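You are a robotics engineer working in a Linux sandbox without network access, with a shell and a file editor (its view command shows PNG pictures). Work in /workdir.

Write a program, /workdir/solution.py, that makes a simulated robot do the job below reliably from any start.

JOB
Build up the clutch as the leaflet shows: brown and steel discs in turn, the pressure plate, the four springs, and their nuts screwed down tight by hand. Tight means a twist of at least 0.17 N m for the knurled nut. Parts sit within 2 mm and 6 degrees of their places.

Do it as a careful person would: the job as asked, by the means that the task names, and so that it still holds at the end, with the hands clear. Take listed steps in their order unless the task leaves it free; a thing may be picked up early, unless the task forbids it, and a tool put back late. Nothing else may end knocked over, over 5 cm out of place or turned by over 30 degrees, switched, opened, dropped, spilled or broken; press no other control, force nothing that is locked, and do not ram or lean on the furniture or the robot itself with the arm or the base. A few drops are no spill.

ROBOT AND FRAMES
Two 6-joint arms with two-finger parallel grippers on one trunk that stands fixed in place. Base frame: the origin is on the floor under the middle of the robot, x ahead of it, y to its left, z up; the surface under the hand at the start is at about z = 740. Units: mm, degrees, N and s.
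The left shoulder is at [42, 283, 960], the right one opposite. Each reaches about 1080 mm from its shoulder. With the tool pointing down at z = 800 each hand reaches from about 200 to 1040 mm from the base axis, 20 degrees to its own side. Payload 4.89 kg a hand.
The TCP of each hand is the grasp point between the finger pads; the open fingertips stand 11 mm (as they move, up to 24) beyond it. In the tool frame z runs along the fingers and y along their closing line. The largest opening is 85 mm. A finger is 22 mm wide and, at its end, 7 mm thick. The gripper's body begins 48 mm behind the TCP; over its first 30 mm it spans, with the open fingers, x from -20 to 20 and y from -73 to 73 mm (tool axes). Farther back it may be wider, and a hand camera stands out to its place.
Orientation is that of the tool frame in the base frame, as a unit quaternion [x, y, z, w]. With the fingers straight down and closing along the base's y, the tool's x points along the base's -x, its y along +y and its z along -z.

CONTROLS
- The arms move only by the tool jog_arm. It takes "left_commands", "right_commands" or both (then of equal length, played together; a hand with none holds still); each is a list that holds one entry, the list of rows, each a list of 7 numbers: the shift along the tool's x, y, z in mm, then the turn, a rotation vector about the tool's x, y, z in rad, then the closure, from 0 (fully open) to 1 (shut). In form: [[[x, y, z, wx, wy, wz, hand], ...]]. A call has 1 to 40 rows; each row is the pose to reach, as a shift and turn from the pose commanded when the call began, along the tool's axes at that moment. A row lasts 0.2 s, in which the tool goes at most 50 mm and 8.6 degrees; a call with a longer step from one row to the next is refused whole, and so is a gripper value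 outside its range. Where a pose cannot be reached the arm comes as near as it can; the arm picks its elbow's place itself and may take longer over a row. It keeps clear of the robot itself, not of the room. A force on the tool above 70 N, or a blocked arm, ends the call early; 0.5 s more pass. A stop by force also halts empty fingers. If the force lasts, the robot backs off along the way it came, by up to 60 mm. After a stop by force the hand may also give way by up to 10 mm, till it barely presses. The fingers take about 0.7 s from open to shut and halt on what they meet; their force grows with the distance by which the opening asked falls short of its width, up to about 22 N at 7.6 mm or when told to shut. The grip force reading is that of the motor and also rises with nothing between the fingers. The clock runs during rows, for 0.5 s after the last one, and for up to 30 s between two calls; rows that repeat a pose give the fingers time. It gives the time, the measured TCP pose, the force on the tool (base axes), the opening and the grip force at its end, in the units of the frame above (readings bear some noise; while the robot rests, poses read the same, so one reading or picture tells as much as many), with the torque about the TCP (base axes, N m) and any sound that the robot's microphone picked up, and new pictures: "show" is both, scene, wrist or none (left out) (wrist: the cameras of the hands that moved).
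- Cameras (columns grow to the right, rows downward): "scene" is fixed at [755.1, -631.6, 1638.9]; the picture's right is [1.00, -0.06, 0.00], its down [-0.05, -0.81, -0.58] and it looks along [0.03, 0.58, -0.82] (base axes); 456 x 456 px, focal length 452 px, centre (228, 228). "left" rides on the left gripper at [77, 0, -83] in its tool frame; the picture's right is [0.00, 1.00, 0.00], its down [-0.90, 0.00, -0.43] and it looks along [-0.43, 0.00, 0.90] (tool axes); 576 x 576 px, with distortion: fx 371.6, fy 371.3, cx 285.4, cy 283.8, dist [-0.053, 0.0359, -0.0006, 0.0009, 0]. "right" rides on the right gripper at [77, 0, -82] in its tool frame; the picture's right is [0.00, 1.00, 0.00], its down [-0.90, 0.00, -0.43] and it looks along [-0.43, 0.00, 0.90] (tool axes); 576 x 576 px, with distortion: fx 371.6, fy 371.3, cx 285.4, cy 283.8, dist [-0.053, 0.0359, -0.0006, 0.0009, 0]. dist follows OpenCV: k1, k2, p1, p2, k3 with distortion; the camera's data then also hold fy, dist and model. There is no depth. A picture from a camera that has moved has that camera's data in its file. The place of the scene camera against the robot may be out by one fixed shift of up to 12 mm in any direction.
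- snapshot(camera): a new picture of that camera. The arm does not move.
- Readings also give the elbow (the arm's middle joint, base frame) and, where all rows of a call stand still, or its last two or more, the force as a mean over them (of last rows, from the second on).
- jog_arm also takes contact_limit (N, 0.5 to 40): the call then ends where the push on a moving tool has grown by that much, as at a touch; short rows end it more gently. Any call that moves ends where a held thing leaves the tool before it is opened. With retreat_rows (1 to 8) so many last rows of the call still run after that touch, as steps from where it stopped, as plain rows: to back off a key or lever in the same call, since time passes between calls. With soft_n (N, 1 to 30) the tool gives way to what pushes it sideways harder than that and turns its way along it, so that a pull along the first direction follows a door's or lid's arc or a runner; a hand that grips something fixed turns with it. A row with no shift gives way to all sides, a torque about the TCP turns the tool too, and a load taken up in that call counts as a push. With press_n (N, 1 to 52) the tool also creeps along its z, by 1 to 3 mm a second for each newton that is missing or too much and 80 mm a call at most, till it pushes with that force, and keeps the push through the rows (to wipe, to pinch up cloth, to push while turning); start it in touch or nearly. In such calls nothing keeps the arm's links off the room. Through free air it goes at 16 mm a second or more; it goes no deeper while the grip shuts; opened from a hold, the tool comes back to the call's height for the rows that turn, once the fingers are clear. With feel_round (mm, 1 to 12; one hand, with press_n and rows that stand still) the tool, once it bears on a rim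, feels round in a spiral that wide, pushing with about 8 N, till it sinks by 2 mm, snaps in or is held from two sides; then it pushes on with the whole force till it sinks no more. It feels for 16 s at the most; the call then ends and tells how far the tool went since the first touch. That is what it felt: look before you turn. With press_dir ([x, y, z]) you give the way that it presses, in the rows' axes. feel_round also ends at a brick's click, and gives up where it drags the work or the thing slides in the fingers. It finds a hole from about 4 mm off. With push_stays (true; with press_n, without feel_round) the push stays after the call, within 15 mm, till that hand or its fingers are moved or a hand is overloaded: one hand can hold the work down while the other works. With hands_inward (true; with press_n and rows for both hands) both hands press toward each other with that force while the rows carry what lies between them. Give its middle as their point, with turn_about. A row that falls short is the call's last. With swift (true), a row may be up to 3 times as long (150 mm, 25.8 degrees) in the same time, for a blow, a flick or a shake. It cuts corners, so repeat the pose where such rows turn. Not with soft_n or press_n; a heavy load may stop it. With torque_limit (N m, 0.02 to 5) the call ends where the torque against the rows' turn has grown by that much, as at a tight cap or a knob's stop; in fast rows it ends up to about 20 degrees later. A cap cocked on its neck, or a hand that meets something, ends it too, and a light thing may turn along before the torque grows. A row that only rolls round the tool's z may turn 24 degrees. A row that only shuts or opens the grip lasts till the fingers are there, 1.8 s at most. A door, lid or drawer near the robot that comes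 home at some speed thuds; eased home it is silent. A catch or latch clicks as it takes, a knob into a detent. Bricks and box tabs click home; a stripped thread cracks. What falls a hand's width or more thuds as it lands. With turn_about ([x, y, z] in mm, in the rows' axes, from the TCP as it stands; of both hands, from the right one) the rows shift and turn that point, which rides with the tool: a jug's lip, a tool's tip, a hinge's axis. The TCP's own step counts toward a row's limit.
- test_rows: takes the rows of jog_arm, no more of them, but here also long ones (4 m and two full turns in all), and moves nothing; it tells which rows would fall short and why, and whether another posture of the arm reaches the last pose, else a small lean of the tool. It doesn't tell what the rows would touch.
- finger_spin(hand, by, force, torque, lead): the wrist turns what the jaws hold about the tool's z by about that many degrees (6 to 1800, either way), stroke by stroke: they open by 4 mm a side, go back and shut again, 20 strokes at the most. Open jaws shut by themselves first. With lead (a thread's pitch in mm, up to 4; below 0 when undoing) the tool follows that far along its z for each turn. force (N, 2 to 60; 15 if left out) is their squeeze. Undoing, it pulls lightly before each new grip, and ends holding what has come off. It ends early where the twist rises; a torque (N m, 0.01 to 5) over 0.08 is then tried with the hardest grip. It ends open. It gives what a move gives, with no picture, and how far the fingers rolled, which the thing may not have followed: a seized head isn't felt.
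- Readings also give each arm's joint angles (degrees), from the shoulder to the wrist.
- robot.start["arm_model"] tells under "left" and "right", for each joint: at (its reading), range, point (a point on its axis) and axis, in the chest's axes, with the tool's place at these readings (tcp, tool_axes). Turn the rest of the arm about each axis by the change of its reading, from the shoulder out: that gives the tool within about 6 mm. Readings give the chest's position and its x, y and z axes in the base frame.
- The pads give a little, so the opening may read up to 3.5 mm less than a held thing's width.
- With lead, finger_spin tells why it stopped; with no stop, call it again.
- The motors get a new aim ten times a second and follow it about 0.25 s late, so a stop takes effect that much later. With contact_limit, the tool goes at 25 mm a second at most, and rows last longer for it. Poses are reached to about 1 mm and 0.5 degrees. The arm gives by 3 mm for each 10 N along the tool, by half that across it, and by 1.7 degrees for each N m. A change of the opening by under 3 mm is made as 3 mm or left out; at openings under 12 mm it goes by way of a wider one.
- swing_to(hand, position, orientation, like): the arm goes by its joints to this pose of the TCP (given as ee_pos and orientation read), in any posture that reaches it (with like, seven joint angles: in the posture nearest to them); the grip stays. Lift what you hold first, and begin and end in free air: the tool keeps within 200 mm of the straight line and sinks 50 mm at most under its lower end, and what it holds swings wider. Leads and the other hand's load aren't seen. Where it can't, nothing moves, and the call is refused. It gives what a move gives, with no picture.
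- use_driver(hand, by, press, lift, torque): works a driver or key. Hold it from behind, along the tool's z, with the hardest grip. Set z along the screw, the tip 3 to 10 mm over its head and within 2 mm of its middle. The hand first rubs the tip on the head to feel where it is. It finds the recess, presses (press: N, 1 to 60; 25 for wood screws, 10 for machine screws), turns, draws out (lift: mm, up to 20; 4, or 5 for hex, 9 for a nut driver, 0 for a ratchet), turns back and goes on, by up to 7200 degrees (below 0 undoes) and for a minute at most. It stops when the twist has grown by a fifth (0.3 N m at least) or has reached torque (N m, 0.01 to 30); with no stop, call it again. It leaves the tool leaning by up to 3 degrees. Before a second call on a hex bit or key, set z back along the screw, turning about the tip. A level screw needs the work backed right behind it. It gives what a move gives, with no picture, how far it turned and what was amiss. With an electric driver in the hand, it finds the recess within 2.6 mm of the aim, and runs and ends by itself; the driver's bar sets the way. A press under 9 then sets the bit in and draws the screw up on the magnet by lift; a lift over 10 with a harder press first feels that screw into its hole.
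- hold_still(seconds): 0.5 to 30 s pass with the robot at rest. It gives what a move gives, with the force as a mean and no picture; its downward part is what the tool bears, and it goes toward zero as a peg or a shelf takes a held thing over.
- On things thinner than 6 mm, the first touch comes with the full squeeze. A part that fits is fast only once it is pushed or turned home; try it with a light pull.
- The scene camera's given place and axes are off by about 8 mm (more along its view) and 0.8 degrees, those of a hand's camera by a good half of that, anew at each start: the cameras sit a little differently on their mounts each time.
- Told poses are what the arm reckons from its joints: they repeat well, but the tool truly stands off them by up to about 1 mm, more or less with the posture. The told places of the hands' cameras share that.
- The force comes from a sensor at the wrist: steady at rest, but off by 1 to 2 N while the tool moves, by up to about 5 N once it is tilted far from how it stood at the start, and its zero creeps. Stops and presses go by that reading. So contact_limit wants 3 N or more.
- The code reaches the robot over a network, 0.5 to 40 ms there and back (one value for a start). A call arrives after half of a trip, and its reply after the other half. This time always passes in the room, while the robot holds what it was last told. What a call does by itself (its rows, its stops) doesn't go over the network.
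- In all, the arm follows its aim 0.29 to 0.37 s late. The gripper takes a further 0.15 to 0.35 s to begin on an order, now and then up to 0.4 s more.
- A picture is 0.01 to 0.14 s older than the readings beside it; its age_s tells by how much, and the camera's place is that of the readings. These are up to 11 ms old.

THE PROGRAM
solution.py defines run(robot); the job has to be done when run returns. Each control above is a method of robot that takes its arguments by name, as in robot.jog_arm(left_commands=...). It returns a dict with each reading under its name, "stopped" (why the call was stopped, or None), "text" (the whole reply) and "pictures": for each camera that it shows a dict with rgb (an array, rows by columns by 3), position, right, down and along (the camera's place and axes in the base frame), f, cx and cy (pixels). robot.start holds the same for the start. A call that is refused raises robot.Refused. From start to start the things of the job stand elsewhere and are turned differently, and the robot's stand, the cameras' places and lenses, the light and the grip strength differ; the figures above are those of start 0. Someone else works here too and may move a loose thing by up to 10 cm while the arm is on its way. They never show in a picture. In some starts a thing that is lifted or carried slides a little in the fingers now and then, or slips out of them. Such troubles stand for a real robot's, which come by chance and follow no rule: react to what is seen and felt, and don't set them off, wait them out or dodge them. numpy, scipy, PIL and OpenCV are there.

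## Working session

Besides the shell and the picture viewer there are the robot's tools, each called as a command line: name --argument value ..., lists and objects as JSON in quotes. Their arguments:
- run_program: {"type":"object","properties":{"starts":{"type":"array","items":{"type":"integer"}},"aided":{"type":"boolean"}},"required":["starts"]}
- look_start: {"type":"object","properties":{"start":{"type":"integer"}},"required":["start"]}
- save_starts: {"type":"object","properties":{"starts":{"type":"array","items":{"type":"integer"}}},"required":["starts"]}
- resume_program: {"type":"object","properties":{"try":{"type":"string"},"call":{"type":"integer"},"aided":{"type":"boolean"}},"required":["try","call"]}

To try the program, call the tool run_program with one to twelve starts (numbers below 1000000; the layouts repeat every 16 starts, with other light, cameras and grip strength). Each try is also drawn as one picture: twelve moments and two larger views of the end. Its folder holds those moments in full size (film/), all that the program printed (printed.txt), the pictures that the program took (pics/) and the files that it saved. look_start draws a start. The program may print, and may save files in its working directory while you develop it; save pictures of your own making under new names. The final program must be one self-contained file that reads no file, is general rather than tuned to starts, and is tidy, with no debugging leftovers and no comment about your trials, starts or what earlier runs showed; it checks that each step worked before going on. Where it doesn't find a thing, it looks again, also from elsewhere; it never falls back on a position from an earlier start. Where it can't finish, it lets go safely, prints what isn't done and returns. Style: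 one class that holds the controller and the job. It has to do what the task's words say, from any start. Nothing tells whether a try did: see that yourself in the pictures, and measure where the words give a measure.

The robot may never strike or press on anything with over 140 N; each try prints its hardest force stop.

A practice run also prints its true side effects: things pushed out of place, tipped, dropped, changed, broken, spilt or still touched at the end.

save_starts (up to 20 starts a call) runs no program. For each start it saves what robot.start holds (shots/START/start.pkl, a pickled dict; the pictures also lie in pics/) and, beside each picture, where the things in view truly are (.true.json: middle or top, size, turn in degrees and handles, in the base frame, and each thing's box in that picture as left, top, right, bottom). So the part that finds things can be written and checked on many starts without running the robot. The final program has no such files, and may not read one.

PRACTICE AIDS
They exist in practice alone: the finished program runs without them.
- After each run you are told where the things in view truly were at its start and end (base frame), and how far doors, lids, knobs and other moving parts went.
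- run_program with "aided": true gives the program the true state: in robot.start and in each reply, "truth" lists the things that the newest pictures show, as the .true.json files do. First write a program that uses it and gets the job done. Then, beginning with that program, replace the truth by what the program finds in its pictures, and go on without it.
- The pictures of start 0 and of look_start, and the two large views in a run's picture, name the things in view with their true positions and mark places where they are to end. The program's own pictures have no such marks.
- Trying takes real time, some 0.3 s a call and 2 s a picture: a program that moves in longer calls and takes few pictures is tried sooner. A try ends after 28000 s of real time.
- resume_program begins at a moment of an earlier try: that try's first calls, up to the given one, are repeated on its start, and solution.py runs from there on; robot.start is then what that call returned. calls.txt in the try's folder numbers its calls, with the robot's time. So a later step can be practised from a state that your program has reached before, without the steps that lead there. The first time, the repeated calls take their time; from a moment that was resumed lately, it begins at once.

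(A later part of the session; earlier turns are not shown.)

```bash
cd /workdir; cp dev/final_v1.py solution.py; sed -n '/MARK 525/,$p' runs/022_start7/log.txt | sed -E 's/ (br|st|pl|sp)\[[-0-9. ]*\]t[01]y-?[0-9]+//g' | grep -v "settled\|>move\|open_to" | cut -c1-250 | head -90; cat dev/sv.py; cat dev/off.py
```

```text
== MARK 525 mount_part nut 
>> 525 pick left nut[733 120 740]t0 
528 LOOK look_from l 
530 LOOK pick l 
>> 535 carry 
536 LOOK in_hand l 
   in_hand nut  0.83 change [-0.3 -0.2 -0.1] [-0.1 0.2 0.0] est-true [-0.1 -0.2 0.1] tilt 0.2/180 yaw -3.0
!! DROP nut 185 h 47
<< FALSE 539 carry
>> 539 recover 
>> 539 empty_hand 
544 LOOK look_from l 
>> 544 relay nut[715 87 752]t90 
>> 544 pick left nut[715 87 752]t90 
546 LOOK look_from l 
548 LOOK pick l 
>> 552 put_down 
>> 556 pick left nut[648 0 740]t0 
559 LOOK look_from l 
561 LOOK pick l 
>> 564 carry 
565 LOOK in_hand l 
   in_hand nut  0.88 change [0.2 -0.3 -0.1] [-0.0 0.1 0.0] est-true [0.2 -0.1 0.5] tilt 0.1/180 yaw -1.0
567 LOOK in_hand l sp[-24.9 -25.3 84.2]t180y-9 sp[-24.9 24.7 84.2]t180y4 nu[25.1 24.7 104.2]t0y-11 nu[-24.9 -25.3 132.2]t180y1 nu[25.1 -25.3 104.2]t0y-10
   in_hand nut  0.73 change [0.0 0.0 0.0] [0.0 0.2 0.0] est-true [0.8 0.8 0.3] tilt 0.3/180 yaw -1.0
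569 LOOK in_hand l sp[-24.9 -25.3 84.2]t180y-9 sp[-24.9 24.7 84.2]t180y4 nu[25.1 24.7 104.2]t0y-11 nu[-24.9 -25.3 118.2]t180y1 nu[25.1 -25.3 104.2]t0y-10
   in_hand nut  0.75 change [-0.0 0.0 -0.0] [-0.1 -0.2 -0.0] est-true [0.0 0.6 0.3] tilt 0.1/180 yaw -1.0
572 f>mount_part>put_in l 4 {'press_n': 4} t1338 [854.6 75.2 864.4] F [-0.5 -0.3 0.6] M [0.05 -0.07 0.01] op 23.6 35.8 
573 mount_part>put_in>spin l 0 {'by': 450, 'lead': 1.0, 'force': 15, 'torque': 0.26} t1368 [854.4 75.7 864.1] F [-0.8 0.4 0.9] M [-0.07 -0.13 -0.01] op 35.6 0.2  fingers rolled: 450.0 strokes: 4
>> 575 small_part_sits nut 
578 LOOK look_from l sp[-25.9 -24.3 84.2]t180y5 sp[-24.9 24.7 84.2]t180y4 nu[25.1 24.7 104.2]t0y-11 nu[-24.9 -25.3 105.2]t180y2 nu[25.1 -25.3 104.2]t0y-10
   post nut 97.7
== MARK 578 tighten 
582 LOOK tighten l sp[-25.9 -24.3 84.2]t180y5 sp[-24.9 24.7 84.2]t180y4 nu[25.1 24.7 104.2]t0y-11 nu[-24.9 -25.3 105.2]t180y2 nu[25.1 -25.3 104.2]t0y-10
   post nut 97.8
583 f>tighten>spin l 0 {'by': 720, 'lead': 1.0, 'force': 15, 'torque': 0.26} t1432 [855.0 76.3 865.2] F [-0.8 0.5 0.2] M [-0.08 -0.11 -0.01] op 35.6 0.0  fingers rolled: 720.0 strokes: 6
585 LOOK tighten l sp[-24.9 -24.3 84.2]t180y-3 sp[-24.9 24.7 84.2]t180y4 nu[25.1 24.7 104.2]t0y-11 nu[-24.9 -24.3 105.2]t180y3 nu[25.1 -25.3 104.2]t0y-10
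   post nut 97.9
586 f>tighten>spin l 0 {'by': 720, 'lead': 1.0, 'force': 15, 'torque': 0.26} t1485 [855.3 75.2 864.0] F [-0.6 0.9 1.3] M [-0.14 -0.09 -0.02] op 35.6 0.1  fingers rolled: 720.0 strokes: 6
588 LOOK tighten l sp[-24.9 -24.3 84.2]t180y8 sp[-24.9 24.7 84.2]t180y4 nu[25.1 24.7 104.2]t0y-11 nu[-24.9 -25.3 105.2]t180y3 nu[25.1 -25.3 104.2]t0y-10
   post nut 98.2
589 f>tighten>spin l 0 {'by': 720, 'lead': 1.0, 'force': 15, 'torque': 0.26} t1537 [855.3 75.5 863.7] F [-1.0 0.2 0.5] M [-0.05 -0.14 -0.02] op 35.6 0.1  fingers rolled: 720.0 strokes: 6
591 LOOK tighten l sp[-24.9 -24.3 84.2]t180y-5 sp[-24.9 24.7 84.2]t180y4 nu[25.1 24.7 104.2]t0y-11 nu[-23.9 -25.3 105.2]t180y3 nu[25.1 -25.3 104.2]t0y-10
   post nut 99.0
592 f>tighten>spin l 0 {'by': 720, 'lead': 1.0, 'force': 15, 'torque': 0.23} t1590 [855.3 75.7 863.7] F [-0.5 0.2 0.7] M [-0.03 -0.08 -0.01] op 35.6 0.0  fingers rolled: 720.0 strokes: 6
594 LOOK tighten l sp[-24.9 -24.3 84.2]t180y9 sp[-24.9 24.7 84.2]t180y4 nu[25.1 24.7 104.2]t0y-11 nu[-24.9 -25.3 105.2]t180y3 nu[25.1 -25.3 104.2]t0y-10
   post nut 98.2
595 f>tighten>spin l 0 {'by': 720, 'lead': 1.0, 'force': 15, 'torque': 0.205} t1642 [855.2 75.7 864.8] F [-1.9 0.7 0.3] M [-0.11 -0.28 -0.03] op 35.6 0.0  fingers rolled: 720.0 strokes: 6
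598 LOOK tighten l sp[-24.9 -26.3 84.2]t180y-8 sp[-24.9 24.7 84.2]t180y4 nu[25.1 24.7 104.2]t0y-11 nu[-24.9 -24.3 105.2]t180y4 nu[25.1 -25.3 104.2]t0y-10
   post nut 98.3
599 f>tighten>spin l 0 {'by': 720, 'lead': 1.0, 'force': 15, 'torque': 0.185} t1696 [855.8 74.6 865.3] F [-1.1 0.1 1.0] M [-0.03 -0.13 -0.01] op 35.6 0.1  fingers rolled: 720.0 strokes: 6
601 LOOK tighten l sp[-24.9 -26.3 84.2]t180y-1 sp[-24.9 24.7 84.2]t180y4 nu[25.1 24.7 104.2]t0y-11 nu[-24.9 -25.3 105.2]t180y4 nu[25.1 -25.3 104.2]t0y-10
   post nut 98.7
602 f>tighten>spin l 0 {'by': 720, 'lead': 1.0, 'force': 15, 'torque': 0.185} t1748 [855.1 75.7 863.7] F [-0.7 0.4 0.1] M [-0.08 -0.09 -0.02] op 35.6 0.1  fingers rolled: 720.0 strokes: 6
605 LOOK tighten l sp[-25.9 -25.3 84.2]t180y10 sp[-24.9 24.7 84.2]t180y4 nu[25.1 24.7 104.2]t0y-11 nu[-24.9 -24.3 105.2]t180y3 nu[25.1 -25.3 104.2]t0y-10
   post nut 98.3
606 f>tighten>spin l 0 {'by': 720, 'lead': 1.0, 'force': 15, 'torque': 0.185} t1802 [854.3 75.7 864.6] F [-1.1 0.7 0.6] M [-0.12 -0.13 -0.03] op 35.6 0.0  fingers rolled: 720.0 strokes: 6
612 LOOK tighten l sp[-24.9 -24.3 84.2]t180y12 sp[-24.9 24.7 84.2]t180y4 nu[25.1 24.7 104.2]t0y-11 nu[-24.9 -25.3 105.2]t180y4 nu[25.1 -25.3 104.2]t0y-10
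   post nut 97.8
613 f>tighten>spin l 0 {'by': 720, 'lead': 1.0, 'force': 15, 'torque': 0.185} t1859 [855.7 76.0 863.6] F [-1.4 0.8 1.4] M [-0.16 -0.18 0.00] op 35.6 0.1  fingers rolled: 720.0 strokes: 6
616 LOOK tighten l sp[-23.9 -24.3 84.2]t180y-4 sp[-24.9 24.7 84.2]t180y4 nu[25.1 24.7 104.2]t0y-11 nu[-23.9 -24.3 105.2]t180y4 nu[25.1 -25.3 104.2]t0y-10
   post nut 98.5
617 f>tighten>spin l 0 {'by': 720, 'lead': 1.0, 'force': 15, 'torque': 0.185} t1913 [855.0 75.4 864.3] F [-2.0 0.5 1.0] M [-0.09 -0.28 -0.01] op 35.6 0.0  fingers rolled: 720.0 strokes: 6
619 LOOK tighten l sp[-23.9 -24.3 84.2]t180y1 sp[-24.9 24.7 84.2]t180y4 nu[25.1 24.7 104.2]t0y-11 nu[-24.9 -25.3 105.2]t180y4 nu[25.1 -25.3 104.2]t0y-10
   post nut 98.0
620 f>tighten>spin l 0 {'by': 720, 'lead': 1.0, 'force': 15, 'torque': 0.185} t1966 [855.7 76.0 864.1] F [-1.2 0.3 0.9] M [-0.07 -0.17 -0.01] op 35.6 0.0  fingers rolled: 720.0 strokes: 6
622 LOOK tighten l sp[-24.9 -25.3 84.2]t180y-8 sp[-24.9 24.7 84.2]t180y4 nu[25.1 24.7 104.2]t0y-11 nu[-24.9 -24.3 105.2]t180y4 nu[25.1 -25.3 104.2]t0y-10
   post nut 98.5
623 f>tighten>spin l 0 {'by': 720, 'lead': 1.0, 'force': 15, 'torque': 0.185} t2018 [855.3 75.1 864.6] F [-0.9 1.1 0.6] M [-0.19 -0.12 -0.01] op 35.6 0.1  fingers rolled: 720.0 strokes: 6
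625 LOOK tighten l sp[-24.9 -26.3 84.2]t180y-8 sp[-24.9 24.7 84.2]t180y4 nu[25.1 24.7 104.2]t0y-11 nu[-24.9 -25.3 105.2]t180y4 nu[25.1 -25.3 104.2]t0y-10
   post nut 98.3
626 f>tighten>spin l 0 {'by': 720, 'lead': 1.0, 'force': 15, 'torque': 0.185} t2070 [855.5 75.4 864.6] F [-1.0 0.3 0.4] M [-0.06 -0.15 -0.01] op 35.6 0.0  fingers rolled: 720.0 strokes: 6
628 LOOK tighten l sp[-25.9 -26.3 84.2]t180y-13 sp[-24.9 24.7 84.2]t180y4 nu[25.1 24.7 104.2]t0y-11 nu[-23.9 -25.3 105.2]t180y3 nu[25.1 -25.3 104.2]t0y-10
   post nut 98.9
629 f>tighten>spin l 0 {'by': 720, 'lead': 1.0, 'force': 15, 'torque': 0.185} t2123 [855.8 74.5 864.5] F [-1.4 0.4 -0.2] M [-0.08 -0.19 -0.01] op 35.6 0.0  fingers rolled: 720.0 strokes: 6
632 LOOK tighten l sp[-24.9 -26.3 84.2]t180y-9 sp[-24.9 24.7 84.2]t180y4 nu[25.1 24.7 104.2]t0y-11 nu[-24.9 -25.3 105.2]t180y2 nu[25.1 -25.3 104.2]t0y-10
   post nut 98.2
633 f>tighten>spin l 0 {'by': 720, 'lead': 1.0, 'force': 15, 'torque': 0.185} t2176 [855.3 76.0 864.3] F [-0.4 -0.2 0.6] M [0.00 -0.07 0.00] op 35.6 0.0  fingers rolled: 720.0 strokes: 6
636 LOOK tighten l sp[-24.9 -24.3 84.2]t180y12 sp[-24.9 24.7 84.2]t180y4 nu[25.1 24.7 104.2]t0y-11 nu[-24.9 -24.3 105.2]t180y3 nu[25.1 -25.3 104.2]t0y-10
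   post nut 98.3
637 f>tighten>spin l 0 {'by': 720, 'lead': 1.0, 'force': 15, 'torque': 0.185} t2230 [854.6 75.7 864.3] F [-1.6 0.6 0.5] M [-0.11 -0.23 -0.02] op 35.6 0.1  fingers rolled: 720.0 strokes: 6
640 LOOK tighten l sp[-23.9 -24.3 84.2]t180y-10 sp[-24.9 24.7 84.2]t180y4 nu[25.1 24.7 104.2]t0y-11 nu[-24.9 -25.3 105.2]t180y3 nu[25.1 -25.3 104.2]t0y-10
   post nut 97.8
641 f>tighten>spin l 0 {'by': 720, 'lead': 1.0, 'force': 15, 'torque': 0.185} t2284 [855.0 75.8 863.4] F [-1.8 -0.1 -0.2] M [-0.02 -0.26 -0.01] op 35.6 0.1  fingers rolled: 720.0 strokes: 6
643 LOOK tighten l sp[-24.9 -24.3 84.2]t180y4 sp[-24.9 24.7 84.2]t180y4 nu[25.1 24.7 104.2]t0y-11 nu[-24.9 -24.3 105.2]t180y5 nu[25.1 -25.3 104.2]t0y-10
   post nut 97.9
644 f>tighten>spin l 0 {'by': 720, 'lead': 1.0, 'force': 15, 'torque': 0.185} t2338 [855.6 76.0 865.0] F [-0.3 0.2 0.9] M [-0.06 -0.03 -0.02] op 35.6 0.1  fingers rolled: 720.0 strokes: 6
== MARK 645 end
# sv.py scale ncol crop run:n ... : montage of saved views (run = 14_2 or 7; a bare n keeps the last run)
import sys,pickle,cv2,numpy as np,glob
def folder(run):
    if '_' in run: a,b=run.split('_'); return f'/workdir/runs/{int(a):03d}_start{b}'
    return sorted(glob.glob(f'/workdir/runs/{int(run):03d}_*'))[0]
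sc=float(sys.argv[1]); nc=int(sys.argv[2]); c=[0,0,576,576] if sys.argv[3]=='-' else list(map(int,sys.argv[3].split(',')))
ims=[]
for n in sys.argv[4:]:
    if ':' in n: run,n=n.split(':')
    d=pickle.load(open(f'{folder(run)}/v{int(n):03d}.pkl','rb')); im=cv2.resize(d['pic']['rgb'][c[1]:c[3],c[0]:c[2],::-1],None,fx=sc,fy=sc,interpolation=cv2.INTER_CUBIC if sc>=1 else cv2.INTER_AREA)
    cv2.putText(im,f"{run}:{n} {d['who']}",(3,14),0,0.45,(0,255,255),1); ims.append(im)
while len(ims)%nc: ims.append(ims[0]*0)
cv2.imwrite('/workdir/view/v.png',np.vstack([np.hstack(ims[i:i+nc]) for i in range(0,len(ims),nc)]))
exec(open('/workdir/dev/common.py').read())
exec(open('/workdir/src/c_robot.py').read())
def builder(run,n):
    f=folder(run); i=int(f.split('start')[1])%16
    b=ClutchBuilder(SimpleNamespace(start=pickle.load(open(f'/workdir/shots/{i}/start.pkl','rb'))))
    b.__dict__.update(pickle.load(open(f'{f}/state_{n:03d}.pkl','rb'))); return b
```

```bash
cd /workdir; ls runs/022_start7/v4[0-9][0-9].pkl | tr '\n' ' '; python dev/sv.py 2.2 4 200,200,380,400 22_7:528 530 536 561 565 548 410 416; grep -h "put_in l\|put_in>lower" runs/022_start[2367]/log.txt runs/019_start2[0-5]/log.txt | grep press_n | cut -c1-130 | head -40
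```

```text
runs/022_start7/v405.pkl runs/022_start7/v407.pkl runs/022_start7/v409.pkl runs/022_start7/v414.pkl runs/022_start7/v422.pkl runs/022_start7/v424.pkl runs/022_start7/v426.pkl runs/022_start7/v432.pkl runs/022_start7/v434.pkl runs/022_start7/v439.pkl runs/022_start7/v448.pkl runs/022_start7/v452.pkl runs/022_start7/v455.pkl runs/022_start7/v458.pkl runs/022_start7/v461.pkl runs/022_start7/v464.pkl runs/022_start7/v468.pkl runs/022_start7/v470.pkl runs/022_start7/v474.pkl runs/022_start7/v482.pkl runs/022_start7/v484.pkl runs/022_start7/v486.pkl runs/022_start7/v490.pkl runs/022_start7/v492.pkl runs/022_start7/v494.pkl 363 f>mount_part>put_in l 4 {'press_n': 4} t655 [854.5 74.9 869.7] F [2.3 -1.2 4.0] M [-0.17 0.03 -0.02] op 23.9 30.4 
481 f>mount_part>put_in l 4 {'press_n': 4} t1070 [854.6 124.2 869.6] F [-0.2 1.6 3.7] M [-0.13 0.10 0.03] op 23.5 30.9 
563 f>mount_part>put_in l 4 {'press_n': 4} t984 [852.3 26.2 871.0] F [-0.2 0.8 4.4] M [-0.08 0.18 -0.02] op 23.6 43.1 
628 f>mount_part>put_in l 4 {'press_n': 4} t1254 [854.9 74.7 870.0] F [1.0 0.9 4.3] M [-0.01 0.27 0.00] op 23.6 43.0 
690 f>mount_part>put_in l 4 {'press_n': 4} t1507 [805.0 25.5 869.4] F [-0.5 0.0 5.7] M [0.08 0.07 -0.01] op 23.6 42.9 
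764 f>mount_part>put_in l 4 {'press_n': 4} t1803 [805.7 74.9 870.4] F [0.0 -0.9 4.7] M [0.26 0.21 0.00] op 24.0 42.7 
372 f>mount_part>put_in l 4 {'press_n': 4} t655 [857.0 75.2 870.5] F [0.7 -0.2 4.4] M [0.10 0.21 0.01] op 23.9 38.1 
452 f>mount_part>put_in l 4 {'press_n': 4} t966 [855.4 124.8 871.6] F [0.7 -0.9 3.9] M [0.11 0.14 0.00] op 23.9 37.9 
546 f>mount_part>put_in l 4 {'press_n': 4} t1310 [807.4 75.1 871.0] F [1.2 0.4 3.5] M [-0.06 0.25 -0.03] op 23.6 37.6 
442 f>mount_part>put_in l 4 {'press_n': 4} t781 [903.6 75.4 870.7] F [-0.7 0.4 4.1] M [-0.06 -0.03 0.01] op 24.0 36.2 
497 f>mount_part>put_in l 4 {'press_n': 4} t1043 [903.3 125.0 870.7] F [-0.8 1.1 3.8] M [-0.16 -0.01 0.00] op 24.0 35.7 
572 f>mount_part>put_in l 4 {'press_n': 4} t1338 [854.6 75.2 864.4] F [-0.5 -0.3 0.6] M [0.05 -0.07 0.01] op 23.6 35.8 
311 f>mount_part>put_in l 4 {'press_n': 4} t535 [903.9 125.5 870.4] F [0.3 0.1 3.4] M [0.01 0.15 0.00] op 24.0 30.2 
356 f>mount_part>put_in l 4 {'press_n': 4} t770 [904.9 174.9 869.1] F [0.5 0.2 3.5] M [0.05 0.17 0.03] op 24.0 30.9 
401 f>mount_part>put_in l 4 {'press_n': 4} t1001 [855.2 125.6 869.8] F [0.0 0.5 4.0] M [0.02 0.11 0.05] op 23.6 30.4 
447 f>mount_part>put_in l 4 {'press_n': 4} t1241 [850.3 175.7 871.5] F [0.5 -0.1 4.6] M [0.03 0.19 0.05] op 23.6 30.7 
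277 f>mount_part>put_in l 4 {'press_n': 4} t479 [855.2 75.0 870.1] F [-0.5 0.2 4.1] M [0.04 0.01 0.04] op 23.6 36.5 
319 f>mount_part>put_in l 4 {'press_n': 4} t716 [855.7 124.3 870.0] F [-0.4 -0.2 3.9] M [0.13 0.03 0.03] op 24.0 37.0 
375 f>mount_part>put_in l 4 {'press_n': 4} t979 [806.5 74.6 870.4] F [-1.3 0.3 4.2] M [0.04 -0.08 0.01] op 24.0 36.9 
437 f>mount_part>put_in l 4 {'press_n': 4} t1260 [806.1 124.3 871.2] F [-0.8 -0.3 3.9] M [0.09 0.03 0.00] op 24.0 36.6 
299 f>mount_part>put_in l 4 {'press_n': 4} t553 [903.5 75.2 871.0] F [-1.4 -0.4 3.5] M [0.09 -0.14 0.03] op 24.0 42.0 
342 f>mount_part>put_in l 4 {'press_n': 4} t795 [903.7 124.4 870.2] F [-0.7 0.1 4.0] M [0.11 -0.09 0.00] op 23.7 42.3 
391 f>mount_part>put_in l 4 {'press_n': 4} t1048 [850.2 75.7 871.4] F [-1.7 0.4 4.9] M [0.04 -0.10 0.04] op 24.0 42.0 
433 f>mount_part>put_in l 4 {'press_n': 4} t1277 [855.7 124.3 869.7] F [-1.3 0.0 3.8] M [0.10 -0.13 0.02] op 24.0 41.7 
269 f>mount_part>put_in l 4 {'press_n': 4} t489 [855.4 24.9 869.2] F [-0.4 0.8 4.2] M [-0.12 0.06 0.02] op 23.9 33.2 
314 f>mount_part>put_in l 4 {'press_n': 4} t725 [855.5 74.5 869.0] F [-1.0 0.2 4.2] M [0.00 -0.02 0.04] op 23.9 33.3 
362 f>mount_part>put_in l 4 {'press_n': 4} t961 [806.0 24.8 869.3] F [-0.7 1.3 4.1] M [-0.18 0.02 0.03] op 23.9 33.1 
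421 f>mount_part>put_in l 4 {'press_n': 4} t1229 [805.8 74.4 869.3] F [-0.1 0.8 4.6] M [-0.12 0.09 0.01] op 23.9 32.7 
306 f>mount_part>put_in l 4 {'press_n': 4} t545 [901.8 75.5 870.3] F [-1.7 1.3 3.9] M [-0.16 -0.10 -0.03] op 23.7 25.0 
351 f>mount_part>put_in l 4 {'press_n': 4} t845 [903.0 124.8 868.8] F [-1.6 1.0 3.8] M [-0.15 -0.13 -0.02] op 24.0 24.4 
410 f>mount_part>put_in l 4 {'press_n': 4} t1330 [850.3 76.0 871.1] F [-2.5 1.4 4.1] M [-0.12 -0.26 0.00] op 23.7 24.6 
470 f>mount_part>put_in l 4 {'press_n': 4} t1922 [850.4 125.7 870.2] F [-2.1 1.4 4.0] M [-0.12 -0.28 -0.02] op 23.7 25.2 Traceback (most recent call last):
  File "/workdir/dev/sv.py", line 10, in <module>
    d=pickle.load(open(f'{folder(run)}/v{int(n):03d}.pkl','rb')); im=cv2.resize(d['pic']['rgb'][c[1]:c[3],c[0]:c[2],::-1],None,fx=sc,fy=sc,interpolation=cv2.INTER_CUBIC if sc>=1 else cv2.INTER_AREA)
                  ~~~~^^^^^^^^^^^^^^^^^^^^^^^^^^^^^^^^^^^^^^^^^
FileNotFoundError: [Errno 2] No such file or directory: '/workdir/runs/022_start7/v410.pkl'
```

```bash
cd /workdir; python dev/sv.py 2.0 4 200,200,380,420 22_7:528 530 536 548 407 409 414 546
```

```text
(no output)
```

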